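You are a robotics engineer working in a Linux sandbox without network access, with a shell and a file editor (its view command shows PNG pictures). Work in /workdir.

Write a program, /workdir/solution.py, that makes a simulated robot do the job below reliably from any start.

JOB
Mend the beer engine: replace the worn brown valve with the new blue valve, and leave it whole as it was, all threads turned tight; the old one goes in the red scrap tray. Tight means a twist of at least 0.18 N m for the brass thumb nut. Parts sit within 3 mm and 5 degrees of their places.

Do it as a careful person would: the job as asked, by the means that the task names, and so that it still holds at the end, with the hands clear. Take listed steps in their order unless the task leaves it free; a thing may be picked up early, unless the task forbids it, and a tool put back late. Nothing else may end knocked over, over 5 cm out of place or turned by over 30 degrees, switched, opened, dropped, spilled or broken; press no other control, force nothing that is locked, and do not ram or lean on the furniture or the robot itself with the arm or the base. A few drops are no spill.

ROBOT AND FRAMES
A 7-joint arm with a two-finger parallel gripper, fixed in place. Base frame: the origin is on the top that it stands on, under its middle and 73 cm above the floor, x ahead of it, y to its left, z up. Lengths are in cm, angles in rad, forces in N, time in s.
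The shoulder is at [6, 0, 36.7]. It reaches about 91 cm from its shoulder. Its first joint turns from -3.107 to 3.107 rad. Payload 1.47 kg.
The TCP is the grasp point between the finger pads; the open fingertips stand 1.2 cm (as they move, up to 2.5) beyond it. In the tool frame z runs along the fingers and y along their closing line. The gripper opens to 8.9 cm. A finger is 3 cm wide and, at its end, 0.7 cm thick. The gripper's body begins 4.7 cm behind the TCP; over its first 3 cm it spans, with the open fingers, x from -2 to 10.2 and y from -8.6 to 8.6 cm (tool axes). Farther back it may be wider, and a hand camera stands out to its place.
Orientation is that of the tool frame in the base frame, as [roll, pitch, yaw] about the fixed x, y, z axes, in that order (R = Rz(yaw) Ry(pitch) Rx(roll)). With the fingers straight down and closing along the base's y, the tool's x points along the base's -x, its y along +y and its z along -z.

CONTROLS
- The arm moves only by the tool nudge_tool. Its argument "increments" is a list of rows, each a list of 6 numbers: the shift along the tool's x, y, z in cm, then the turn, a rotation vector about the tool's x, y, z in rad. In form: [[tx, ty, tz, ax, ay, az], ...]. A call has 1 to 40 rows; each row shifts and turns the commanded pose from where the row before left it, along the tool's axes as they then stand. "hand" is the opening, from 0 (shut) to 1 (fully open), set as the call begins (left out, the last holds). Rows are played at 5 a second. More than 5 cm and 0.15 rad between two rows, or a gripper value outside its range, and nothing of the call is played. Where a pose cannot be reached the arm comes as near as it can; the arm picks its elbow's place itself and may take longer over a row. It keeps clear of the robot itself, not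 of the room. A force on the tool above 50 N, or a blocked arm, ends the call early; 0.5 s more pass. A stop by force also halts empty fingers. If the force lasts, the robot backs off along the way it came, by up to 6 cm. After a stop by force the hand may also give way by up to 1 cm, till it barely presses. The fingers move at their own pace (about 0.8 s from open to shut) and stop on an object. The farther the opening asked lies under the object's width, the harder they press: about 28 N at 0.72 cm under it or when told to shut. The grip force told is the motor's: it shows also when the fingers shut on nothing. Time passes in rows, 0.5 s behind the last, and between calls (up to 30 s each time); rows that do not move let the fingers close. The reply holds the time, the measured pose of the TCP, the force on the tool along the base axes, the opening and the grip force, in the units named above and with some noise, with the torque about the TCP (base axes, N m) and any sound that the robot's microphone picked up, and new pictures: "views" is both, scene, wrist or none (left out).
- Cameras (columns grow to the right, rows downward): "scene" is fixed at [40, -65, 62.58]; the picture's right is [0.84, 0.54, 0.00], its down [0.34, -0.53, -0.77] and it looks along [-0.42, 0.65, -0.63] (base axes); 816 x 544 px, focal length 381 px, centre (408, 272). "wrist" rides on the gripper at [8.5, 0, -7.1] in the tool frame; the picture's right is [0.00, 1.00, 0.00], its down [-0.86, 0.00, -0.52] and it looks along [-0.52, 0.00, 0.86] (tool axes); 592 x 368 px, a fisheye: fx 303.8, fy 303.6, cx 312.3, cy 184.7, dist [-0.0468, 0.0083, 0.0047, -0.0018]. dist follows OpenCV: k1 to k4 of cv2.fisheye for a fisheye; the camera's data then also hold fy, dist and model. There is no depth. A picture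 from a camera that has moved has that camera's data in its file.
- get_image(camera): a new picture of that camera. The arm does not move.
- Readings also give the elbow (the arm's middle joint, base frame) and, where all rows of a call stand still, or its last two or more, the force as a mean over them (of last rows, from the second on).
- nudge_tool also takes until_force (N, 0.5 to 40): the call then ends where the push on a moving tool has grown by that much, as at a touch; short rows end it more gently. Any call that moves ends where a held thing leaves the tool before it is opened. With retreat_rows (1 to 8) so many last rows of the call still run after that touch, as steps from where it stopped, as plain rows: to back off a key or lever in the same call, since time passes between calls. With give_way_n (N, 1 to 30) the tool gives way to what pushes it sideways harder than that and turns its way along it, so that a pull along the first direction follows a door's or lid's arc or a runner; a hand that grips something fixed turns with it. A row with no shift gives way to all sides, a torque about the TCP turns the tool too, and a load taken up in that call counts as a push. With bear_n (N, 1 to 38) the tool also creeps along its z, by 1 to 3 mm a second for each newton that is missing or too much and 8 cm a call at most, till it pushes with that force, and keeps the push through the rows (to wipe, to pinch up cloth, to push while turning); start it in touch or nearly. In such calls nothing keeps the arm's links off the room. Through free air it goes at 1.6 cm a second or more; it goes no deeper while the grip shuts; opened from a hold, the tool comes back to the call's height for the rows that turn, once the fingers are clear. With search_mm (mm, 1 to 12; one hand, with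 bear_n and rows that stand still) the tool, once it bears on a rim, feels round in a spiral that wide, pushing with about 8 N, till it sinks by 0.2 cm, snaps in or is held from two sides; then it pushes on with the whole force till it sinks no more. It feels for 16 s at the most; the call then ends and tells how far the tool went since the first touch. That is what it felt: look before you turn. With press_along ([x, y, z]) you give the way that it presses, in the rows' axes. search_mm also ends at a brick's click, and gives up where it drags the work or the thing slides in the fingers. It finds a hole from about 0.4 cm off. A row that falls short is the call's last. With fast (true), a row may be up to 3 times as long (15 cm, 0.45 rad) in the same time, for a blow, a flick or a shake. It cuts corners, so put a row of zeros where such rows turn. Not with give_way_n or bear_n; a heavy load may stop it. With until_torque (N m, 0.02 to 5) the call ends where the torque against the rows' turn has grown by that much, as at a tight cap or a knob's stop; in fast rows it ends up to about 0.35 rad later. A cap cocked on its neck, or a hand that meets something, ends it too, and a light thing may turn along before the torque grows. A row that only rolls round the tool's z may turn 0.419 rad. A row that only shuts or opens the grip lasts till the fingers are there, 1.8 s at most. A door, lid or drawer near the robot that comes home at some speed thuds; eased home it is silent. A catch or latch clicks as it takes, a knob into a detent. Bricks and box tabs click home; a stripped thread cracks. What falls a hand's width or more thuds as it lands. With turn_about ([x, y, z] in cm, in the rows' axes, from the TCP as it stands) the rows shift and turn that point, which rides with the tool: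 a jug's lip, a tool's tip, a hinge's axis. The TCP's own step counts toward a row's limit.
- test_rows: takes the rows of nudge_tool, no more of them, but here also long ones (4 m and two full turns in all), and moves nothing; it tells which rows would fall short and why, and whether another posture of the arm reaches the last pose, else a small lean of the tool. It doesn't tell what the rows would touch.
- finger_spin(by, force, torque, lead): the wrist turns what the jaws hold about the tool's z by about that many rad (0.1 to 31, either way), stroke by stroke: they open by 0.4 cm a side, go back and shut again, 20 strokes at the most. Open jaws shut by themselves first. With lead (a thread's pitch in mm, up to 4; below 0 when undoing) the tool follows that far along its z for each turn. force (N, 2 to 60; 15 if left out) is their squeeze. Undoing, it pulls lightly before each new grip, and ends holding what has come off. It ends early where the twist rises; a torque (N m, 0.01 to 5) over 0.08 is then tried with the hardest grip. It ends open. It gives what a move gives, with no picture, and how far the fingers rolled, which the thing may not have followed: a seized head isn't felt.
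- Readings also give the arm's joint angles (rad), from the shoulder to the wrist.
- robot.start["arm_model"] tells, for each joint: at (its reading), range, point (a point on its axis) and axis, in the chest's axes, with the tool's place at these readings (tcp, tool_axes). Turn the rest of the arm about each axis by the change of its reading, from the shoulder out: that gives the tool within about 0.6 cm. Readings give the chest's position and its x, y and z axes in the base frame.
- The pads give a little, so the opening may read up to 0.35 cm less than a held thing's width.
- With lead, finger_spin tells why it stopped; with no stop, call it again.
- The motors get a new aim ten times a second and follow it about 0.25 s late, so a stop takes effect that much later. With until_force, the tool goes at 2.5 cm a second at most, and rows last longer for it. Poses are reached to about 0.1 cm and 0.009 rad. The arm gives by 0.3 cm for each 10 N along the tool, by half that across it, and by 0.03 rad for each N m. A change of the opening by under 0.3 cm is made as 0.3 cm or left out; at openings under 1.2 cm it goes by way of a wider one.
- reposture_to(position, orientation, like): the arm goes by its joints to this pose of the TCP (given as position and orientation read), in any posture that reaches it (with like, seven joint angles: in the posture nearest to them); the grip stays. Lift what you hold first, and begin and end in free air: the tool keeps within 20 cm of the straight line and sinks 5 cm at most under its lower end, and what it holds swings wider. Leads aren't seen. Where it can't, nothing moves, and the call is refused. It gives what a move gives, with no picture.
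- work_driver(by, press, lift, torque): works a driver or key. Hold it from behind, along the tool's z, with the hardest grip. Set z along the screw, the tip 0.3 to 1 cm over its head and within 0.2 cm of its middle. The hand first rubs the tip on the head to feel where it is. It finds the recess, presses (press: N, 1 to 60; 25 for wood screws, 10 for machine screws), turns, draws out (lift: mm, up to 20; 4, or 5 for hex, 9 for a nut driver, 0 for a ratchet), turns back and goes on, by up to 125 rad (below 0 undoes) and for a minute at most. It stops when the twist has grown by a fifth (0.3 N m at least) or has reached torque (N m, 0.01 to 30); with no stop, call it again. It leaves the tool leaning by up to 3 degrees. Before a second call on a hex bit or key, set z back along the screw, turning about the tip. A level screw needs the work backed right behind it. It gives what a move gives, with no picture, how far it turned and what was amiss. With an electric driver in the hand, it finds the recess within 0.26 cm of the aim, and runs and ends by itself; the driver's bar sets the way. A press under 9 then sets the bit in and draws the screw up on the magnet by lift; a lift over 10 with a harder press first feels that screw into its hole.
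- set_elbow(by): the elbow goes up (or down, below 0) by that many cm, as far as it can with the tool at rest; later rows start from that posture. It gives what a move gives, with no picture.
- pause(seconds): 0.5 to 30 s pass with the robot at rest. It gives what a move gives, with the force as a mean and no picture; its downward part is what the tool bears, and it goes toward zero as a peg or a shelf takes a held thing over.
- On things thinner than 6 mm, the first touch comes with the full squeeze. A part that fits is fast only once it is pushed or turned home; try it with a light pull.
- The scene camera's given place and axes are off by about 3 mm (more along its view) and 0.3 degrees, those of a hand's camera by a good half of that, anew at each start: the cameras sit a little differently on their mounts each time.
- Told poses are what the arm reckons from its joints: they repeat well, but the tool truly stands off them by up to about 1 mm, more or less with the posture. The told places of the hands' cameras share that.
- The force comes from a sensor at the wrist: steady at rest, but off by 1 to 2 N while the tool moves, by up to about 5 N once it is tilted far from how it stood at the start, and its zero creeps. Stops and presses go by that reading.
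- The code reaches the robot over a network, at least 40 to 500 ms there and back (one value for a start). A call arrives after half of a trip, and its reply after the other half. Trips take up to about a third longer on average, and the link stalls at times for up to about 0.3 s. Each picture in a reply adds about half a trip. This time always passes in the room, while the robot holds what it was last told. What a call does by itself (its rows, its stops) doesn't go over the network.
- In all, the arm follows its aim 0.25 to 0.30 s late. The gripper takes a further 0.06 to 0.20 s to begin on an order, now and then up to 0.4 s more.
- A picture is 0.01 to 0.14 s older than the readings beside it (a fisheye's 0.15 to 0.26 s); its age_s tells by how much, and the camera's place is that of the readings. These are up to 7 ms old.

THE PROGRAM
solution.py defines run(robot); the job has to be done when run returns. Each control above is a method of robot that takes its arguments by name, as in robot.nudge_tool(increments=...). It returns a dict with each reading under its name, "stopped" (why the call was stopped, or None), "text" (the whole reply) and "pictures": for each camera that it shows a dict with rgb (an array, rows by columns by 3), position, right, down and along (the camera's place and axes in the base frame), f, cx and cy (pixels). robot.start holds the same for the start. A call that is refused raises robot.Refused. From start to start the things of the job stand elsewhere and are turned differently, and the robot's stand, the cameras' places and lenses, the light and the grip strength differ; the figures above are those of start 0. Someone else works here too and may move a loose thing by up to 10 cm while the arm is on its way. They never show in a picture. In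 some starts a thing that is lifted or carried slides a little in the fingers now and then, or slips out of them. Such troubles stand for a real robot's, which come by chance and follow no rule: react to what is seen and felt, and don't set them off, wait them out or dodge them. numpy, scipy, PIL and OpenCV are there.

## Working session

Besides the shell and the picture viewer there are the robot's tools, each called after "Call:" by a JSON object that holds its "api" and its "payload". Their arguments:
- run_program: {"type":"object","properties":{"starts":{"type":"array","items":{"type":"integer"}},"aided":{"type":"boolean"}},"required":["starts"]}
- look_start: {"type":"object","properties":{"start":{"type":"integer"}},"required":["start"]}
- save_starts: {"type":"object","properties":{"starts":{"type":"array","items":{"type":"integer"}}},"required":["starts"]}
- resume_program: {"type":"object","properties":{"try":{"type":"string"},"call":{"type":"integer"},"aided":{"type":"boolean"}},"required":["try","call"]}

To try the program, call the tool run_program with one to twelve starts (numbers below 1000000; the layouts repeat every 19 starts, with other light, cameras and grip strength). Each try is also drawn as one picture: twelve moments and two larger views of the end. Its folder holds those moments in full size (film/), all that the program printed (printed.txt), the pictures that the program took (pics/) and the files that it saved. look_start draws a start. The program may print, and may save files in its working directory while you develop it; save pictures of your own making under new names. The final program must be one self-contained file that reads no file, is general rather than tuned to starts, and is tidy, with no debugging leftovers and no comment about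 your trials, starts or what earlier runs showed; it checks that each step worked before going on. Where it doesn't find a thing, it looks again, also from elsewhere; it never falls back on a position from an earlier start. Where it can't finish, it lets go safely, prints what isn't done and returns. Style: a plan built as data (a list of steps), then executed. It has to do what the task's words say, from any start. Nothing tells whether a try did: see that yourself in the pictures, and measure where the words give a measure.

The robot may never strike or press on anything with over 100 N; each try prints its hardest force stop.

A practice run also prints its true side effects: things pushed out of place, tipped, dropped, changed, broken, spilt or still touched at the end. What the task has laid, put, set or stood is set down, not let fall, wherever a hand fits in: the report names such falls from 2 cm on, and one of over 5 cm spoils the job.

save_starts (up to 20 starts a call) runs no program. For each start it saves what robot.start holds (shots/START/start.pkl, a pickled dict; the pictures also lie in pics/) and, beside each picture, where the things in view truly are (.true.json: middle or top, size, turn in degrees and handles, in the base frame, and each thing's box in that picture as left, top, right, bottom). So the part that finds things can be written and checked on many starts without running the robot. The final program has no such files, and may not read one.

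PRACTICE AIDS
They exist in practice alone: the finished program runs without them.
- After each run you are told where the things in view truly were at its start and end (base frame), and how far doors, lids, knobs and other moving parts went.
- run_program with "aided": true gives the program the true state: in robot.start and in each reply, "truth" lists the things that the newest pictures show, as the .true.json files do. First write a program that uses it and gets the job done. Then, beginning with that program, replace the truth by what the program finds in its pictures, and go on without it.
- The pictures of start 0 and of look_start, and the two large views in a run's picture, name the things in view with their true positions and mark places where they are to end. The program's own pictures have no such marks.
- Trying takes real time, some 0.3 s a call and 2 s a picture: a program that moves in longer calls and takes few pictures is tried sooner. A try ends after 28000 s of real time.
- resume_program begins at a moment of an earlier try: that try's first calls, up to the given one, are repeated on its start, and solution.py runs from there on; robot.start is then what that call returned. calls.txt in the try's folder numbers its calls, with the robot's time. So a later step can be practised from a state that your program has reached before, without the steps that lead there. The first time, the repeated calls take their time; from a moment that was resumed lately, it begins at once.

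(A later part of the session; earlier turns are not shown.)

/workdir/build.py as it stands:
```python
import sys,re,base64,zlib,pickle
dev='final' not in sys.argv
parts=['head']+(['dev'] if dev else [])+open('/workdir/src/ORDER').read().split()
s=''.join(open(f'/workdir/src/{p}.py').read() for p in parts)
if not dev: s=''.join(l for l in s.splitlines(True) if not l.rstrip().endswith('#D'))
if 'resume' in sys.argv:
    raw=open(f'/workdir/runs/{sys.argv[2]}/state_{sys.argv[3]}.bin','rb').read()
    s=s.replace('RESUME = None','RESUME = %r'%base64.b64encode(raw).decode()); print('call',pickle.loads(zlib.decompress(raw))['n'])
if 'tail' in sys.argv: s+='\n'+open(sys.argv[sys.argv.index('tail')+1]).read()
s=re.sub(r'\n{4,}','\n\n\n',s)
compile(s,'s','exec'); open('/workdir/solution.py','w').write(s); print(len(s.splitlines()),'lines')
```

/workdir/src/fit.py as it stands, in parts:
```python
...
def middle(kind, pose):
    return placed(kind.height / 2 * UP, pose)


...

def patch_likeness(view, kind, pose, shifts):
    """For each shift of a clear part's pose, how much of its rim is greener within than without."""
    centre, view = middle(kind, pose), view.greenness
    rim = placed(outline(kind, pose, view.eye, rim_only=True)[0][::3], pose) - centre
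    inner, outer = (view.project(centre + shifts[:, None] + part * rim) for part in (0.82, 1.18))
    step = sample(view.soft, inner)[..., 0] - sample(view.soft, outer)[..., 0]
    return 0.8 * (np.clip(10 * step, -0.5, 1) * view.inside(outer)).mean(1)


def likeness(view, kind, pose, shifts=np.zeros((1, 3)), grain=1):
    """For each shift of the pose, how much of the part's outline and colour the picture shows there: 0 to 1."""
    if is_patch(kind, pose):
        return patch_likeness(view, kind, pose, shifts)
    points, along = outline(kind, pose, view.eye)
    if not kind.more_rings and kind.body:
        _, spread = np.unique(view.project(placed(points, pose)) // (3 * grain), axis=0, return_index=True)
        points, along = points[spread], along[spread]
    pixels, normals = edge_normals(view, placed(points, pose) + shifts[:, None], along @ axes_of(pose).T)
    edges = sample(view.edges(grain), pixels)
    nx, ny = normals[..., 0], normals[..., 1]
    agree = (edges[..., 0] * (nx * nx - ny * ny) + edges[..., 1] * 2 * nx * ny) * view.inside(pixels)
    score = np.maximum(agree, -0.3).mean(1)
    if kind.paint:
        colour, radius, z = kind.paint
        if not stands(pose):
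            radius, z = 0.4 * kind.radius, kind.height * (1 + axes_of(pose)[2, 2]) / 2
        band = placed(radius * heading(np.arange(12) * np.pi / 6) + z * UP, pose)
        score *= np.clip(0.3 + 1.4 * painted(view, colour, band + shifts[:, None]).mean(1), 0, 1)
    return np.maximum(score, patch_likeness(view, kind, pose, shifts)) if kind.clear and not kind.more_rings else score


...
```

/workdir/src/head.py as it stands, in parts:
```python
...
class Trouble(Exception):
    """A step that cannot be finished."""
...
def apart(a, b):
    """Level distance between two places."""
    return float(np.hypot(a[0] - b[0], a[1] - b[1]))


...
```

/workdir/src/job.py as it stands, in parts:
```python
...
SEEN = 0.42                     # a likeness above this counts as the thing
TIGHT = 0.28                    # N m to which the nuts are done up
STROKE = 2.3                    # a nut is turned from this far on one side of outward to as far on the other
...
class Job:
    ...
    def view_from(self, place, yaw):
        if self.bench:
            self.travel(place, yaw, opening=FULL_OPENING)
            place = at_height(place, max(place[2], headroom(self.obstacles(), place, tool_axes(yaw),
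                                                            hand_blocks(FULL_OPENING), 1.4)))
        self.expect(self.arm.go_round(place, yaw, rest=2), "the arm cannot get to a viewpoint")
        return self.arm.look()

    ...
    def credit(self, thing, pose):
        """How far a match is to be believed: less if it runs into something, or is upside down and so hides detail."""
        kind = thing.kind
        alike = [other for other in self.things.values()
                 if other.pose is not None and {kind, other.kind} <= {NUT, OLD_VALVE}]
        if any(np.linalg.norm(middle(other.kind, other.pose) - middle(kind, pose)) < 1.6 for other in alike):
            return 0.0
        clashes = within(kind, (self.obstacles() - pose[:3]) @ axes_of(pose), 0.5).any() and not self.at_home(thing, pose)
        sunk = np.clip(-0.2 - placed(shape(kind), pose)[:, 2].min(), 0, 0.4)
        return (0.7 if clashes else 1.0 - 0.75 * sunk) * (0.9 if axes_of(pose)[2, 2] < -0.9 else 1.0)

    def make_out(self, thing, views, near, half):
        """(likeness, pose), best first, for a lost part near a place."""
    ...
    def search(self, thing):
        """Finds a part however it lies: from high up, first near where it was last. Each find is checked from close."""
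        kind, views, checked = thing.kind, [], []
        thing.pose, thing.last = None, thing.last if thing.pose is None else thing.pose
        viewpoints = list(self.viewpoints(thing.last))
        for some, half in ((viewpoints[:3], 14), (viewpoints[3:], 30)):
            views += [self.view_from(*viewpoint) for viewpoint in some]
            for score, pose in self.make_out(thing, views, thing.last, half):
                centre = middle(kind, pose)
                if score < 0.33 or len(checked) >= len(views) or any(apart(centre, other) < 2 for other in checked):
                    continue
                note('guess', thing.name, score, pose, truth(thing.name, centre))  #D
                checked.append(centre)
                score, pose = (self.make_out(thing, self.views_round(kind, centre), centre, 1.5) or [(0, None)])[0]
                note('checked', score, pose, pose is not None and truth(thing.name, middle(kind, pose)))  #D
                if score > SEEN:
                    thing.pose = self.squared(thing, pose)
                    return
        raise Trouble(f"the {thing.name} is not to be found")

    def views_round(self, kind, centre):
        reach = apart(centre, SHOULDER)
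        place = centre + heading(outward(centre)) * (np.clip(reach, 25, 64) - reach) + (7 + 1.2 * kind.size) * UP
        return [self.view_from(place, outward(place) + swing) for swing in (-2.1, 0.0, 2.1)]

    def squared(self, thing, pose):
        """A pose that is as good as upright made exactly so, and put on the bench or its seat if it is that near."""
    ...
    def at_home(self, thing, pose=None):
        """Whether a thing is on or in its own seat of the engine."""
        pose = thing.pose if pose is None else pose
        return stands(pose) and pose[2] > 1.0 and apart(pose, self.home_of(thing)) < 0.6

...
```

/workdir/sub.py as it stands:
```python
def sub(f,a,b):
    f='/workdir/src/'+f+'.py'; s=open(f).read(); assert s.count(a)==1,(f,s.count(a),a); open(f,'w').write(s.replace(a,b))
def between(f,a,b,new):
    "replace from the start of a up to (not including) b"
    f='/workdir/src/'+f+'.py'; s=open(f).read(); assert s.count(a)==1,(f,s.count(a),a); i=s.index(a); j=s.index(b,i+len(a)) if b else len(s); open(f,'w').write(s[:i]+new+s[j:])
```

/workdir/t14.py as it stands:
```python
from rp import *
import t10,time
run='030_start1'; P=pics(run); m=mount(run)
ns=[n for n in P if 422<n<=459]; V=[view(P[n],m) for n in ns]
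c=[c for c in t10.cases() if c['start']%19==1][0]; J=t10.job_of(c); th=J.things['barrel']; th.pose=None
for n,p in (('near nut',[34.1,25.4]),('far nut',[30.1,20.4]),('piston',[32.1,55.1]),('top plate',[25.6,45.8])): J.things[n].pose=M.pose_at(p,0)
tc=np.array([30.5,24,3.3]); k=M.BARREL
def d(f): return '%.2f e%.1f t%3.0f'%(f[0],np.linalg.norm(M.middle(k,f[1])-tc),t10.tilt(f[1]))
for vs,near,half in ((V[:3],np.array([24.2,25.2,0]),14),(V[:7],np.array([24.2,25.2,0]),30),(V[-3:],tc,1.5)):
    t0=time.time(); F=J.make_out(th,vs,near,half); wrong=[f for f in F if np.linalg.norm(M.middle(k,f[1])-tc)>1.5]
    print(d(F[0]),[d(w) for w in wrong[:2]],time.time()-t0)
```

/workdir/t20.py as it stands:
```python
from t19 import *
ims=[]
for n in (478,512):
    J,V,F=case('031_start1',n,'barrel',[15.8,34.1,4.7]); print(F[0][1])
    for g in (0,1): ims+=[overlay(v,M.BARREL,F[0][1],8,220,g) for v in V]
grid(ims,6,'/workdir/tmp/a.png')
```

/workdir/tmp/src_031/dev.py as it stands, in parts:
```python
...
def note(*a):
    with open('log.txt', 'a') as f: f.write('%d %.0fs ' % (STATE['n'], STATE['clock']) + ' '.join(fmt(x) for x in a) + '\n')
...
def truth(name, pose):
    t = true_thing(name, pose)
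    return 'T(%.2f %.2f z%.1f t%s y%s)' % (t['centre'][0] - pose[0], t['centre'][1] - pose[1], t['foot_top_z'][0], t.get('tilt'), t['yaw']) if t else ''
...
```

```bash
cd /workdir && python3 - <<'E'
from sub import *
sub('fit','np.maximum(score, patch_likeness(view, kind, pose, shifts)) if','0.6 * score + 0.5 * patch_likeness(view, kind, pose, shifts, grain) if')
sub('fit','        return patch_likeness(view, kind, pose, shifts)\n','        return patch_likeness(view, kind, pose, shifts, grain)\n')
sub('fit','def patch_likeness(view, kind, pose, shifts):','def patch_likeness(view, kind, pose, shifts, grain):')
sub('fit','+ part * rim) for part in (0.82, 1.18))','+ (1 + 0.06 * side * (1 + grain)) * rim) for side in (-1, 1))')
E
python3 t20.py; python3 t14.py; python3 t10.py barrel
```

```text
031_start1 barrel 0.46 e0.1 t 21 z1.0 | alt 0.33 e1.5 t 16 z1.3 2s
[16.79 33.08  1.    2.09 -0.28 -0.25]
031_start1 barrel 0.32 e0.1 t 22 z1.0 | alt 0.29 e2.7 t 87 z2.8 1s
[16.83 33.03  1.02  2.09 -0.28 -0.25]
0.56 e0.1 t 94 ['0.38 e1.8 t 93', '0.37 e1.9 t 77'] 5.68830680847168
0.67 e0.3 t 99 ['0.46 e1.9 t 87', '0.42 e1.9 t 91'] 36.90513348579407
0.63 e0.4 t 99 ['0.36 e1.8 t 85', '0.33 e1.7 t 92'] 1.3888781070709229
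21 barrel    t  0 z 4.0 d 1.1 | 0.72 e0.1 t  0 | wrong 0.33 e1.7 t 89 | 6s | near 0.84 e0.0 t  0 alt 0.39 e1.7 t 91 2s
22 barrel    t 90 z 2.8 d 7.5 | 0.55 e0.1 t 91 | wrong 0.42 e1.8 t 91 | 6s | near 0.55 e0.1 t 91 alt 0.55 e0.1 t 90 1s
23 barrel    t  0 z 4.0 d 0.6 | 0.78 e0.1 t  1 | wrong 0.33 e1.8 t 19 | 4s | near 0.15 e2.4 t 88 alt 0.15 e2.3 t 89 1s
24 barrel    t  0 z 4.0 d 1.1 | 0.53 e0.1 t  1 | wrong 0.32 e1.7 t 21 | 6s | near 0.48 e0.4 t  1 alt 0.34 e1.8 t 89 1s
26 barrel    t 90 z 2.8 d 5.1 | 0.80 e0.2 t 90 | wrong 0.52 e1.7 t 91 | 6s | near 0.79 e0.1 t 89 alt 0.79 e0.1 t 90 1s
29 barrel    t 78 z 3.5 d 3.0 | 0.53 e0.2 t102 | wrong 0.40 e2.2 t 93 | 5s | near 0.68 e0.3 t 93 alt 0.51 e0.2 t 79 1s
30 barrel    t 11 z 5.4 d 2.6 | 0.51 e0.1 t 11 | wrong 0.44 e1.6 t 16 | 6s | near 0.42 e0.2 t 14 alt 0.34 e1.5 t 91 2s
31 barrel    t 90 z 2.8 d26.9 | 0.23 e28.5 t 80 | wrong 0.23 e28.5 t 80 | 6s
```

```bash
cd /workdir && python3 - <<'E'
from sub import *
sub('job','''        if any(np.linalg.norm(middle(other.kind, other.pose) - middle(kind, pose)) < 1.6 for other in alike):
''','''        if any(np.linalg.norm(middle(other.kind, other.pose) - middle(kind, pose)) < 1.6 + self.at_home(other)
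               for other in alike):
''')
between('job','        kind, views, checked = thing.kind, [], []','    def views_round','''        kind, views, checked, finds = thing.kind, [], [], []
        thing.pose, thing.last = None, thing.last if thing.pose is None else thing.pose
        viewpoints = list(self.viewpoints(thing.last))
        for some, half, enough in ((viewpoints[:3], 14, SEEN), (viewpoints[3:], 30, FAINT)):
            views += [self.view_from(*viewpoint) for viewpoint in some]
            for score, pose in self.make_out(thing, views, thing.last, half):
                centre = middle(kind, pose)
                if score < FAINT or len(checked) >= len(views) or any(apart(centre, other) < 2 for other in checked):
                    continue
                note('guess', thing.name, score, pose, truth(thing.name, centre))  #D
                checked.append(centre)
                finds += self.make_out(thing, self.views_round(kind, centre), centre, 1.5)[:1]
                note('checked', finds[-1:], finds and truth(thing.name, middle(kind, finds[-1][1])))  #D
                if finds and finds[-1][0] > SEEN:
                    break
            score, pose = max(finds, key=lambda find: find[0], default=(0, None))
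            if score > enough:
                thing.pose = self.squared(thing, pose)
                return
        raise Trouble(f"the {thing.name} is not to be found")

''')
sub('job','TIGHT = 0.28 ','FAINT = 0.33                    # one above this does if nothing better turns up\nTIGHT = 0.28 ')
E
python3 build.py tail exp/drop2.py
```

```text
1992 lines
```

Call:
{"api": "run_program", "payload": {"starts": [1,2,3,5,6,9,10,11,12,13,14,15], "aided": true}}

```text
start 1: the program ran to its end; ended at 1636 s after 1075 calls; force stops 0; side effects: none; picture: runs/032_start1/film.png
truly, at the start (base frame, cm): blue valve middle [36.8, 30.3, 1.2], turned 14.0 degrees; clear barrel middle [20.7, 28.8, 6.2], turned 45.0 degrees; piston middle [20.7, 28.8, 8.7], turned 45.0 degrees; top plate middle [20.7, 28.8, 11.4], turned 45.0 degrees; brass thumb nut middle [17.5, 25.5, 12.1], turned 45.0 degrees; brass thumb nut middle [24.0, 32.0, 12.1], turned 45.0 degrees; scrap tray top [37.4, 43.6, 0.4], turned -25.0 degrees; leaflet middle [8.1, 47.6, 13.3], turned 52.0 degrees
truly, at the end (base frame, cm): clear barrel middle [20.7, 28.9, 6.2], turned 9.0 degrees; piston middle [20.7, 28.9, 8.7], turned 43.0 degrees; top plate middle [20.7, 28.9, 11.4], turned -135.0 degrees; brass thumb nut middle [17.5, 25.5, 12.2], turned -142.0 degrees; brass thumb nut middle [24.0, 32.0, 12.2], turned -101.0 degrees; worn brown valve middle [37.8, 43.8, 1.6], turned 55.0 degrees; scrap tray top [37.8, 43.7, 0.4], turned -26.0 degrees; leaflet middle [7.8, 47.8, 13.3], turned 52.0 degrees; red scrap tray middle [37.8, 43.7, 1.4], turned -26.0 degrees
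Trying again: the top plate slipped out of the fingers.
Trying again: the barrel slipped out of the fingers.
Trying again: the arm cannot get across.
The beer engine is mended.

start 2: the program ran to its end; ended at 1517 s after 960 calls; force stops 0; side effects: none; picture: runs/032_start2/film.png
truly, at the start (base frame, cm): blue valve middle [38.4, -16.0, 1.2], turned -164.0 degrees; clear barrel middle [28.8, -20.7, 6.2], turned -45.0 degrees; piston middle [28.8, -20.7, 8.7], turned -45.0 degrees; top plate middle [28.8, -20.7, 11.4], turned -45.0 degrees; brass thumb nut middle [25.5, -17.5, 12.1], turned -45.0 degrees; brass thumb nut middle [32.0, -24.0, 12.1], turned -45.0 degrees; scrap tray top [51.1, -38.0, 0.4], turned -45.0 degrees; leaflet middle [41.4, 0.0, 13.3], turned -45.0 degrees; red scrap tray middle [51.1, -38.0, 1.4], turned -45.0 degrees
truly, at the end (base frame, cm): clear barrel middle [28.9, -20.7, 6.2], turned -46.0 degrees; piston middle [28.8, -20.7, 8.7], turned -45.0 degrees; top plate middle [28.9, -20.7, 11.4], turned -45.0 degrees; brass thumb nut middle [25.5, -17.5, 12.2], turned 150.0 degrees; brass thumb nut middle [32.0, -24.0, 12.2], turned 167.0 degrees; worn brown valve middle [51.0, -38.0, 1.6], turned 26.0 degrees; scrap tray top [51.1, -38.0, 0.4], turned -45.0 degrees; leaflet middle [41.4, 0.0, 13.3], turned -45.0 degrees; red scrap tray middle [51.1, -38.0, 1.4], turned -45.0 degrees
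Trying again: the old valve slipped out of the fingers.
The beer engine is mended.

start 3: the program ran to its end; ended at 1827 s after 1054 calls; force stops 0; side effects: none; picture: runs/032_start3/film.png
truly, at the start (base frame, cm): blue valve middle [28.9, -22.7, 1.2], turned 151.0 degrees; clear barrel middle [24.3, -35.0, 6.2], turned 90.0 degrees; piston middle [24.3, -35.0, 8.7], turned 90.0 degrees; top plate middle [24.3, -35.0, 11.4], turned 90.0 degrees; brass thumb nut middle [24.3, -39.6, 12.1], turned 90.0 degrees; brass thumb nut middle [24.3, -30.4, 12.1], turned 90.0 degrees; scrap tray top [22.9, -12.0, 0.4], turned 146.0 degrees
truly, at the end (base frame, cm): clear barrel middle [24.3, -35.1, 6.2], turned 90.0 degrees; piston middle [24.3, -35.1, 8.7], turned -143.0 degrees; top plate middle [24.3, -35.1, 11.4], turned 90.0 degrees; brass thumb nut middle [24.3, -39.6, 12.1], turned -74.0 degrees; brass thumb nut middle [24.3, -30.4, 12.1], turned -114.0 degrees; worn brown valve middle [24.8, -14.4, 1.6], turned 131.0 degrees; scrap tray top [22.6, -11.7, 0.4], turned 144.0 degrees; leaflet middle [2.3, -39.9, 13.3], turned 94.0 degrees; red scrap tray middle [22.6, -11.7, 1.4], turned 144.0 degrees
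truly, parts that move: orange gas valve turns from 0 (shut) to 90 (open) degrees: 0 at the start, 0 to 0 on the way, 0 at the end
Trying again: the top plate slipped out of the fingers.
Trying again: the piston slipped out of the fingers.
Trying again: the near nut slipped out of the fingers.
The beer engine is mended.

start 5: the program ran to its end; ended at 2036 s after 995 calls; force stops 0; side effects: none; picture: runs/032_start5/film.png
truly, at the start (base frame, cm): blue valve middle [50.7, -2.3, 1.2], turned -97.0 degrees; clear barrel middle [30.0, 5.7, 6.2], turned 0.0 degrees; piston middle [30.0, 5.7, 8.7], turned 0.0 degrees; top plate middle [30.0, 5.7, 11.4], turned 0.0 degrees; brass thumb nut middle [25.4, 5.7, 12.1], turned 0.0 degrees; brass thumb nut middle [34.6, 5.7, 12.1], turned 0.0 degrees; scrap tray top [55.3, 9.7, 0.4], turned -17.0 degrees; leaflet middle [35.2, 27.9, 13.3], turned 1.0 degrees
truly, at the end (base frame, cm): blue valve middle [30.1, 5.7, 3.2], turned -84.0 degrees; clear barrel middle [124.7, 39.6, 2.8], turned -148.0 degrees; piston middle [45.5, 2.2, 5.8], turned 15.0 degrees; top plate middle [63.6, -2.0, 1.2], turned 0.0 degrees; brass thumb nut middle [34.3, -6.1, 0.8], turned 64.0 degrees; brass thumb nut middle [42.1, -4.7, 0.8], turned 41.0 degrees; worn brown valve middle [55.7, 9.7, 1.6], turned -27.0 degrees; scrap tray top [55.6, 9.7, 0.4], turned -16.0 degrees; red scrap tray middle [55.6, 9.7, 1.4], turned -16.0 degrees; folded teal t-shirt middle [98.2, 0.0, 3.1], turned 1.0 degrees; folded teal t-shirt middle [97.8, 0.3, 1.0], turned -1.0 degrees
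Trying again: the piston slipped out of the fingers.
Trying again: the barrel slipped out of the fingers.
Trying again: the barrel slipped out of the fingers.
Trying again: the barrel is not to be found.
Trying again: there is no room to grip the barrel.
Stopped: there is no room to grip the barrel.

start 6: the program ran to its end; ended at 1663 s after 1103 calls; force stops 0; side effects: none; picture: runs/032_start6/film.png
truly, at the start (base frame, cm): blue valve middle [42.4, -30.8, 1.2], turned 2.0 degrees; clear barrel middle [28.8, -20.7, 6.2], turned -45.0 degrees; piston middle [28.8, -20.7, 8.7], turned -45.0 degrees; top plate middle [28.8, -20.7, 11.4], turned -45.0 degrees; brass thumb nut middle [25.5, -17.5, 12.1], turned -45.0 degrees; brass thumb nut middle [32.0, -24.0, 12.1], turned -45.0 degrees; scrap tray top [51.1, -38.0, 0.4], turned -45.0 degrees; leaflet middle [39.4, -1.6, 13.3], turned -54.0 degrees; red scrap tray middle [51.1, -38.0, 1.4], turned -45.0 degrees
truly, at the end (base frame, cm): clear barrel middle [28.7, -20.7, 6.2], turned 60.0 degrees; piston middle [28.8, -20.7, 8.7], turned -46.0 degrees; top plate middle [28.8, -20.7, 11.4], turned -46.0 degrees; brass thumb nut middle [25.5, -17.5, 12.2], turned 149.0 degrees; brass thumb nut middle [32.0, -24.0, 12.2], turned 169.0 degrees; worn brown valve middle [51.1, -38.1, 1.6], turned -59.0 degrees; scrap tray top [51.1, -38.0, 0.4], turned -45.0 degrees; leaflet middle [39.4, -1.6, 13.3], turned -54.0 degrees; red scrap tray middle [51.1, -38.0, 1.4], turned -45.0 degrees
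Trying again: the barrel slipped out of the fingers.
Trying again: the arm cannot get across.
Trying again: the new valve slipped out of the fingers.
The beer engine is mended.

start 9: the program ran to its end; ended at 1884 s after 1151 calls; force stops 0; side effects: none; picture: runs/032_start9/film.png
truly, at the start (base frame, cm): blue valve middle [27.0, 42.4, 1.2], turned -175.0 degrees; clear barrel middle [20.7, 28.8, 6.2], turned 45.0 degrees; piston middle [20.7, 28.8, 8.7], turned 45.0 degrees; top plate middle [20.7, 28.8, 11.4], turned 45.0 degrees; brass thumb nut middle [17.5, 25.5, 12.1], turned 45.0 degrees; brass thumb nut middle [24.0, 32.0, 12.1], turned 45.0 degrees; scrap tray top [36.1, 49.2, 0.4], turned -156.0 degrees
truly, at the end (base frame, cm): clear barrel middle [20.8, 28.7, 6.2], turned 45.0 degrees; piston middle [20.8, 28.7, 8.7], turned 56.0 degrees; top plate middle [20.8, 28.8, 11.4], turned 45.0 degrees; brass thumb nut middle [17.5, 25.5, 12.1], turned 162.0 degrees; brass thumb nut middle [24.0, 32.0, 12.2], turned -127.0 degrees; worn brown valve middle [36.0, 49.4, 1.6], turned 11.0 degrees; scrap tray top [36.1, 49.2, 0.4], turned -156.0 degrees; leaflet middle [8.3, 50.7, 13.3], turned 41.0 degrees; red scrap tray middle [36.1, 49.2, 1.4], turned -156.0 degrees
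Trying again: the far nut slipped out of the fingers.
Trying again: the piston slipped out of the fingers.
The beer engine is mended.

start 10: the program ran to its end; ended at 1443 s after 923 calls; force stops 0; side effects: none; picture: runs/032_start10/film.png
truly, at the start (base frame, cm): blue valve middle [30.8, -9.6, 1.2], turned 142.0 degrees; clear barrel middle [41.9, -7.5, 6.2], turned 135.0 degrees; piston middle [41.9, -7.5, 8.7], turned 135.0 degrees; top plate middle [41.9, -7.5, 11.4], turned 135.0 degrees; brass thumb nut middle [45.2, -10.8, 12.1], turned 135.0 degrees; brass thumb nut middle [38.7, -4.3, 12.1], turned 135.0 degrees; scrap tray top [26.6, 5.8, 0.4], turned -28.0 degrees; leaflet middle [28.7, -26.9, 13.3], turned 134.0 degrees; red scrap tray middle [26.6, 5.8, 1.4], turned -28.0 degrees
truly, at the end (base frame, cm): blue valve middle [42.0, -7.6, 3.2], turned 55.0 degrees; clear barrel middle [41.9, -7.5, 6.2], turned 135.0 degrees; piston middle [32.7, -18.8, 5.7], turned 134.0 degrees; top plate middle [53.8, -21.5, 1.2], turned 135.0 degrees; brass thumb nut middle [40.5, 8.8, 0.8], turned -145.0 degrees; brass thumb nut middle [56.9, -6.5, 0.8], turned 177.0 degrees; worn brown valve middle [22.7, 7.8, 1.6], turned 166.0 degrees; scrap tray top [26.6, 5.8, 0.4], turned -28.0 degrees; leaflet middle [28.6, -27.0, 13.3], turned 134.0 degrees; red scrap tray middle [26.6, 5.8, 1.4], turned -28.0 degrees
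truly, parts that move: orange gas valve turns from 0 (shut) to 90 (open) degrees: 0 at the start, 0 to 0 on the way, 0 at the end
Trying again: the old valve slipped out of the fingers.
Trying again: the piston slipped out of the fingers.
Trying again: the piston cannot be gripped.
Trying again: the piston cannot be gripped.
Trying again: the piston cannot be gripped.
Stopped: the piston cannot be gripped.

start 11: the program ran to its end; ended at 494 s after 260 calls; force stops 0; side effects: none; picture: runs/032_start11/film.png
truly, at the start (base frame, cm): blue valve middle [26.9, 36.6, 1.2], turned 77.0 degrees; clear barrel middle [20.7, 21.7, 6.2], turned 45.0 degrees; piston middle [20.7, 21.7, 8.7], turned 45.0 degrees; top plate middle [20.7, 21.7, 11.4], turned 45.0 degrees; brass thumb nut middle [17.5, 18.5, 12.1], turned 45.0 degrees; brass thumb nut middle [24.0, 25.0, 12.1], turned 45.0 degrees; scrap tray top [38.0, 44.0, 0.4], turned 45.0 degrees
truly, at the end (base frame, cm): blue valve middle [26.9, 36.6, 1.2], turned 77.0 degrees; clear barrel middle [20.7, 21.7, 6.2], turned 45.0 degrees; piston middle [6.0, 23.1, 1.7], turned 163.0 degrees; top plate middle [35.8, 30.8, 1.2], turned 44.0 degrees; brass thumb nut middle [47.5, 36.5, 0.8], turned 111.0 degrees; brass thumb nut middle [37.1, 20.3, 0.8], turned 116.0 degrees; worn brown valve middle [20.7, 21.7, 3.2], turned 45.0 degrees; scrap tray top [37.9, 44.1, 0.4], turned 44.0 degrees; leaflet middle [8.5, 42.6, 13.3], turned 44.0 degrees
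Trying again: the top plate slipped out of the fingers.
Trying again: the piston slipped out of the fingers.
Trying again: there is no room to grip the piston.
Trying again: there is no room to grip the piston.
Trying again: there is no room to grip the piston.
Stopped: there is no room to grip the piston.

start 12: the program ran to its end; ended at 1558 s after 938 calls; force stops 0; side effects: none; picture: runs/032_start12/film.png
truly, at the start (base frame, cm): blue valve middle [23.7, -21.0, 1.2], turned -73.0 degrees; clear barrel middle [24.3, -35.0, 6.2], turned 90.0 degrees; piston middle [24.3, -35.0, 8.7], turned 90.0 degrees; top plate middle [24.3, -35.0, 11.4], turned 90.0 degrees; brass thumb nut middle [24.3, -39.6, 12.1], turned 90.0 degrees; brass thumb nut middle [24.3, -30.4, 12.1], turned 90.0 degrees; scrap tray top [25.6, -9.2, 0.4], turned 106.0 degrees; red scrap tray middle [25.6, -9.2, 1.4], turned 106.0 degrees
truly, at the end (base frame, cm): clear barrel middle [24.3, -35.1, 6.2], turned 91.0 degrees; piston middle [24.3, -35.0, 8.7], turned 90.0 degrees; top plate middle [24.4, -35.1, 11.4], turned 90.0 degrees; brass thumb nut middle [24.3, -39.6, 12.2], turned 159.0 degrees; brass thumb nut middle [24.3, -30.4, 12.2], turned 130.0 degrees; worn brown valve middle [26.1, -11.2, 1.6], turned 93.0 degrees; scrap tray top [25.6, -9.2, 0.4], turned 106.0 degrees; leaflet middle [2.6, -35.6, 13.3], turned 87.0 degrees; red scrap tray middle [25.6, -9.2, 1.4], turned 106.0 degrees
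truly, parts that move: orange gas valve turns from 0 (shut) to 90 (open) degrees: 0 at the start, 0 to 0 on the way, 0 at the end
Trying again: the far nut slipped out of the fingers.
Trying again: the near nut slipped out of the fingers.
The beer engine is mended.

start 13: the program ran to its end; ended at 1718 s after 1079 calls; force stops 0; side effects: none; picture: runs/032_start13/film.png
truly, at the start (base frame, cm): blue valve middle [15.3, 36.4, 1.2], turned 161.0 degrees; clear barrel middle [20.7, 28.8, 6.2], turned 45.0 degrees; piston middle [20.7, 28.8, 8.7], turned 45.0 degrees; top plate middle [20.7, 28.8, 11.4], turned 45.0 degrees; brass thumb nut middle [17.5, 25.5, 12.1], turned 45.0 degrees; brass thumb nut middle [24.0, 32.0, 12.1], turned 45.0 degrees; scrap tray top [38.0, 51.1, 0.4], turned 45.0 degrees; red scrap tray middle [38.0, 51.1, 1.4], turned 45.0 degrees
truly, at the end (base frame, cm): clear barrel middle [20.8, 28.9, 6.2], turned 45.0 degrees; piston middle [20.7, 28.9, 8.7], turned 45.0 degrees; top plate middle [20.8, 28.8, 11.4], turned 46.0 degrees; brass thumb nut middle [20.2, 21.1, 1.4], turned 167.0 degrees; brass thumb nut middle [24.0, 32.0, 12.2], turned -48.0 degrees; worn brown valve middle [38.2, 51.3, 1.6], turned 32.0 degrees; scrap tray top [38.0, 51.1, 0.4], turned 45.0 degrees; leaflet middle [3.1, 43.2, 13.3], turned 46.0 degrees; red scrap tray middle [38.0, 51.1, 1.4], turned 45.0 degrees
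Trying again: the new valve slipped out of the fingers.
Trying again: the near nut slipped out of the fingers.
Trying again: the fingers cannot get round the near nut.
Trying again: there is no room to grip the near nut.
Trying again: there is no room to grip the near nut.
Stopped: there is no room to grip the near nut.

start 14: the program ran to its end; ended at 2057 s after 1095 calls; force stops 0; side effects: none; picture: runs/032_start14/film.png
truly, at the start (base frame, cm): blue valve middle [32.1, -35.6, 1.2], turned 45.0 degrees; clear barrel middle [28.8, -20.7, 6.2], turned -45.0 degrees; piston middle [28.8, -20.7, 8.7], turned -45.0 degrees; top plate middle [28.8, -20.7, 11.4], turned -45.0 degrees; brass thumb nut middle [25.5, -17.5, 12.1], turned -45.0 degrees; brass thumb nut middle [32.0, -24.0, 12.1], turned -45.0 degrees; scrap tray top [51.1, -38.0, 0.4], turned -45.0 degrees
truly, at the end (base frame, cm): clear barrel middle [28.8, -20.7, 6.2], turned -180.0 degrees; piston middle [28.8, -20.7, 8.7], turned -45.0 degrees; top plate middle [28.9, -20.7, 11.4], turned -45.0 degrees; brass thumb nut middle [25.5, -17.5, 12.2], turned -91.0 degrees; brass thumb nut middle [32.0, -24.0, 12.2], turned 168.0 degrees; worn brown valve middle [51.2, -38.1, 1.6], turned -59.0 degrees; scrap tray top [51.1, -38.0, 0.4], turned -45.0 degrees; leaflet middle [45.7, -4.5, 13.3], turned -41.0 degrees; red scrap tray middle [51.1, -38.0, 1.4], turned -45.0 degrees
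Trying again: the barrel slipped out of the fingers.
Trying again: the near nut slipped out of the fingers.
The beer engine is mended.

start 15: the program ran to its end; ended at 1758 s after 1092 calls; force stops 0; side effects: none; picture: runs/032_start15/film.png
truly, at the start (base frame, cm): blue valve middle [14.5, -43.0, 1.2], turned 42.0 degrees; clear barrel middle [5.7, -35.0, 6.2], turned -90.0 degrees; piston middle [5.7, -35.0, 8.7], turned -90.0 degrees; top plate middle [5.7, -35.0, 11.4], turned -90.0 degrees; brass thumb nut middle [5.7, -30.4, 12.1], turned -90.0 degrees; brass thumb nut middle [5.7, -39.6, 12.1], turned -90.0 degrees; scrap tray top [10.2, -55.2, 0.4], turned 22.0 degrees; leaflet middle [30.0, -34.5, 13.3], turned -89.0 degrees; red scrap tray middle [10.2, -55.2, 1.4], turned 22.0 degrees
truly, at the end (base frame, cm): clear barrel middle [5.7, -35.1, 6.2], turned -90.0 degrees; piston middle [5.7, -35.1, 8.7], turned -87.0 degrees; top plate middle [5.8, -35.0, 11.4], turned -90.0 degrees; brass thumb nut middle [5.7, -30.4, 12.2], turned 76.0 degrees; brass thumb nut middle [5.7, -39.6, 12.2], turned -118.0 degrees; worn brown valve middle [10.1, -55.3, 1.6], turned -81.0 degrees; scrap tray top [10.1, -55.2, 0.4], turned 23.0 degrees; leaflet middle [30.0, -34.5, 13.3], turned -89.0 degrees; red scrap tray middle [10.1, -55.2, 1.4], turned 23.0 degrees
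truly, parts that move: orange gas valve turns from 0 (shut) to 90 (open) degrees: 0 at the start, 0 to 0 on the way, 0 at the end
Trying again: the far nut slipped out of the fingers.
Trying again: the new valve slipped out of the fingers.
Trying again: the arm cannot get across.
Trying again: the arm cannot get across.
Trying again: the piston does not go home.
The beer engine is mended.
```

```bash
cd /workdir; for s in 1 6 15; do echo "-- $s"; grep -B4 -A1 -E "cannot get across|does not go home" runs/032_start$s/log.txt | cut -c1-210; done
```

```text
-- 1
512 824s park barrel [14.70 7.70 0.00] -1.05 0 0.80
512 824s carry 51 [2.85 4.77 5.42 6.02 6.03 6.03 5.88 5.50 4.73 5.15 6.21 4.22 4.34 5.70 6.58 7.39 5.39]
519 849s down barrel [25.70 44.53 -0.002 -0.26 -0.002 0.003] False [-0.10 0.20 0.20] T(-0.21 0.06 z0.0 t1 y-28.0)
523 855s !! out of reach, approached as far as the arm can: row 5 (row 5: joint 5, 6 at its end (1 is at the shoulder); short by 0.3 cm and 0.052 rad)
523 855s TROUBLE the arm cannot get across
535 876s guess barrel 0.56 [25.64 44.62 0.013 0.00 0.005 -0.008] T(-0.11 -0.00 z0.0 t0 y-29.0)
-- 6
291 471s park barrel [30.10 -8.40 0.00] 0.52 0 0.80
291 471s carry 48 [13.04 13.90 11.90 15.19 16.15 16.69 12.69 9.92 7.76 7.05 7.31 8.40 9.29 8.29 7.38 6.43]
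298 492s down barrel [44.17 -47.93 0.27 -0.26 0.019 0.07] False [3.70 0.70 1.20] T(0.24 -0.10 z0.0 t2 y60.0)
302 498s !! out of reach, approached as far as the arm can: row 9 (row 9: the arm is stretched; short by 0.4 cm and 0.122 rad)
302 498s TROUBLE the arm cannot get across
315 519s guess barrel 0.83 [44.75 -48.01 -0.15 0.00 0.011 -0.006] T(0.07 -0.05 z0.0 t0 y60.0)
-- 15
447 788s guess new valve 0.66 [-5.85 -62.42 1.12 2.42 -0.87 -1.34] T(-0.04 -0.03 z-0.4 t90 y57.0)
459 810s checked ((0.82 [-5.87 -62.40 1.25 2.42 -0.88 -1.34])) T(-0.03 -0.05 z-0.4 t90 y57.0)
462 810s grip new valve 104.30 -1.96 0.65
465 820s !! out of reach, approached as far as the arm can: row 20 (row 20: the arm is stretched; short by 0.1 cm and 0.122 rad)
465 820s TROUBLE the arm cannot get across
470 820s grip new valve 104.30 -1.96 0.65
--
490 848s park new valve [28.70 -7.70 0.00] 0.52 0 0.80
490 848s carry 41 [2.78 4.38 4.33 4.38 4.39 4.39 4.95 5.18 5.58 5.36 4.79 4.79 3.12 2.74]
496 870s down new valve [-1.95 -63.76 -0.05 -1.05 0.006 0.007] False [-0.80 -0.10 0.70] T(0.04 -0.03 z0.0 t0 y-123.0)
500 877s !! out of reach, approached as far as the arm can: row 7 (row 7: the arm is stretched; short by 0.2 cm and 0.087 rad)
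500 877s TROUBLE the arm cannot get across
513 899s guess new valve 0.82 [-1.96 -63.40 -0.06 0.00 0.17 0.02] T(0.03 -0.20 z0.0 t0 y-123.0)
--
653 1109s seat [5.71 -35.26 8.33 -1.57 0.002 0.005] [-0.20 0.70 0.50] T(-0.01 -0.04 z8.3 t1 y-90.0)
654 1109s track piston slid [-0.03 -0.02 0.03] 0.74 H[0.19 0.013 10.07]t1
655 1111s seat [5.68 -35.28 8.31 -1.57 0.002 0.005] [-0.10 0.40 -0.20] T(0.02 0.08 z8.4 t0 y-90.0)
656 1111s track piston slid [-0.06 -0.016 -0.07] 0.77 H[0.07 -0.016 9.95]t0
656 1111s TROUBLE the piston does not go home
659 1114s park piston [-2.80 10.50 0.00] 0.00 0 0.80
```

```bash
cd /workdir && echo "-- 10"; grep -A22 "DROP piston" runs/032_start10/log.txt | cut -c1-170; echo "-- 11"; grep -A6 "DROP piston" runs/032_start11/log.txt | cut -c1-170;  echo "-- 13"; grep -A45 "DROP near" runs/032_start13/log.txt | grep -v guess | cut -c1-170
```

```text
-- 10
412 646s DROP piston 5 15 [36.63 -13.93 6.21 -0.78 0.003 0.003] [0.80 -8.29 6.21]
414 650s TROUBLE the piston slipped out of the fingers
427 666s guess piston 0.41 [34.12 -16.29 1.27 -1.68 0.24 -0.04] T(-1.18 -1.13 z-0.5 t43 y134.0)
438 690s checked ((0.49 [34.14 -16.26 0.98 -1.68 0.23 -0.02])) T(-1.31 -1.23 z-0.5 t43 y134.0)
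438 690s grip piston 9.04 0.96 0.00
471 735s guess piston 0.49 [34.06 -16.25 1.13 -1.68 0.25 -0.014] T(-1.28 -1.11 z-0.5 t43 y134.0)
483 757s checked ((0.49 [34.13 -16.30 1.01 -1.68 0.22 -0.020])) T(-1.31 -1.24 z-0.5 t43 y134.0)
483 757s grip piston 8.50 0.96 0.00
509 795s guess piston 0.50 [34.04 -16.25 1.06 -1.68 0.24 -0.002] T(-1.32 -1.19 z-0.5 t43 y134.0)
521 817s checked ((0.53 [34.35 -16.25 0.94 -2.09 0.22 -0.13])) T(-0.90 -1.32 z-0.5 t43 y134.0)
521 817s grip piston 16.57 1.54 0.00
547 856s guess piston 0.54 [34.17 -16.23 1.04 -1.68 0.24 -0.05] T(-1.19 -1.20 z-0.5 t43 y134.0)
559 878s checked ((0.48 [34.15 -16.28 1.04 -1.68 0.22 -0.02])) T(-1.32 -1.24 z-0.5 t43 y134.0)
559 878s TROUBLE the piston cannot be gripped
561 878s grip piston 8.54 0.96 0.00
593 922s guess piston 0.51 [34.14 -16.23 1.16 -1.68 0.25 -0.03] T(-1.27 -1.13 z-0.5 t43 y134.0)
605 944s checked ((0.51 [34.14 -16.27 0.96 -1.68 0.22 -0.02])) T(-1.30 -1.26 z-0.5 t43 y134.0)
605 944s grip piston 8.93 0.96 0.00
631 983s guess piston 0.51 [34.38 -16.34 1.10 -2.51 0.19 -0.14] T(-0.89 -1.39 z-0.5 t43 y134.0)
643 1005s checked ((0.55 [34.39 -16.21 0.88 -2.09 0.23 -0.15])) T(-0.86 -1.28 z-0.5 t43 y134.0)
643 1005s grip piston 18.06 1.53 0.00
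676 1051s guess piston 0.49 [34.06 -16.26 1.08 -1.68 0.24 -0.007] T(-1.32 -1.16 z-0.5 t43 y134.0)
688 1073s checked ((0.48 [34.26 -16.57 1.06 -2.51 0.10 -0.12])) T(-0.89 -1.64 z-0.5 t43 y134.0)
-- 11
223 434s DROP piston 11 17 [15.92 29.14 4.26 0.78 0.001 0.011] [1.90 8.61 4.26]
225 437s TROUBLE the piston slipped out of the fingers
239 458s guess piston 0.65 [10.71 25.95 2.75 -2.54 0.91 -1.51] T(0.12 0.06 z-2.2 t101 y163.0)
251 483s checked ((0.66 [10.76 26.02 2.82 -2.65 0.94 -1.51])) T(0.01 0.06 z-2.2 t101 y163.0)
251 483s grip piston inf -1.39 0.00
251 483s TROUBLE there is no room to grip the piston
253 483s grip piston inf -1.39 0.00
-- 13
729 1120s DROP near nut 20 25 [19.45 23.33 14.83 2.83 0.002 -0.006] [-4.76 -2.97 14.83]
731 1123s TROUBLE the near nut slipped out of the fingers
759 1166s checked ((0.78 [20.11 21.19 0.09 -0.000 0.04 0.04])) T(0.06 -0.06 z0.6 t180 y167.0)
759 1166s grip near nut inf -0.98 0.00
761 1166s any near nut -0.33 w 2.76 down [-0.39 0.00 -0.92] [-5.83 -5.17 3.23] 1
769 1190s missed False 4.03 [0.14 -0.13 0.55] T(0.06 -0.06 z0.6 t180 y167.0)
796 1234s checked ((0.79 [20.10 21.18 0.08 -0.70 0.06 0.03])) T(0.08 -0.04 z0.6 t180 y167.0)
796 1234s grip near nut inf -0.98 0.00
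798 1234s any near nut -0.26 w 2.76 down [-0.10 0.00 -1.00] [-5.61 -5.88 3.05] 2
806 1257s missed False 4.07 [-0.009 -0.02 0.12] T(0.08 -0.04 z0.6 t180 y167.0)
833 1302s checked ((0.79 [20.14 21.21 0.11 -1.40 0.07 -0.000])) T(0.06 -0.06 z0.6 t180 y167.0)
833 1302s grip near nut inf -0.98 0.00
835 1302s any near nut -0.26 w 2.76 down [0.30 0.00 -0.96] [-5.65 -5.60 3.03] 3
842 1318s missed False 4.12 [0.32 -0.09 1.03] T(0.06 -0.06 z0.6 t180 y167.0)
869 1363s checked ((0.78 [20.14 21.20 0.13 1.40 0.05 0.013])) T(0.05 -0.06 z0.6 t180 y167.0)
869 1363s grip near nut inf -0.98 0.00
871 1363s any near nut -0.10 w 2.76 down [0.48 0.00 -0.88] [-5.84 -5.41 3.20] 4
881 1384s missed False 4.03 [0.13 -0.15 0.25] T(0.05 -0.06 z0.6 t180 y167.0)
908 1428s checked ((0.78 [20.15 21.21 0.09 -1.40 0.07 0.001])) T(0.05 -0.05 z0.6 t180 y167.0)
908 1428s grip near nut inf -0.98 0.00
910 1428s any near nut 0.14 w 2.76 down [-0.39 0.00 -0.92] [-5.60 -5.81 2.96] 5
921 1455s missed False 4.03 [0.26 -0.19 0.43] T(0.05 -0.05 z0.6 t180 y167.0)
948 1499s checked ((0.80 [20.11 21.18 0.11 1.40 0.04 0.018])) T(0.07 -0.04 z0.6 t180 y167.0)
948 1499s grip near nut inf -0.98 0.00
950 1499s any near nut 0.21 w 2.76 down [-0.64 0.00 -0.76] [-6.05 -5.80 3.08] 6
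961 1527s missed False 4.07 [0.27 -0.45 0.58] T(0.07 -0.04 z0.6 t180 y167.0)
988 1572s checked ((0.79 [20.15 21.19 0.07 0.00 0.06 -0.004])) T(0.05 -0.05 z0.6 t180 y167.0)
988 1572s TROUBLE the fingers cannot get round the near nut
990 1572s grip near nut inf -0.98 0.00
992 1572s any near nut 0.27 w 2.76 down [-0.64 0.00 -0.76] [-5.74 -5.84 3.08] 7
1003 1601s missed False 4.03 [0.14 -0.16 0.33] T(0.05 -0.05 z0.6 t180 y167.0)
1030 1646s checked ((0.80 [20.09 21.19 0.10 0.70 0.05 0.04])) T(0.08 -0.05 z0.6 t180 y167.0)
1030 1646s grip near nut inf -0.98 0.00
1033 1646s any near nut 0.66 w 2.76 down [0.64 0.00 -0.76] [-5.62 -5.79 3.08] 9
1040 1666s missed False 4.12 [0.30 -0.13 0.35] T(0.08 -0.05 z0.6 t180 y167.0)
1066 1710s checked ((0.77 [20.10 21.20 0.07 0.70 0.06 0.02])) T(0.08 -0.06 z0.6 t180 y167.0)
1066 1710s grip near nut inf -0.98 0.00
```

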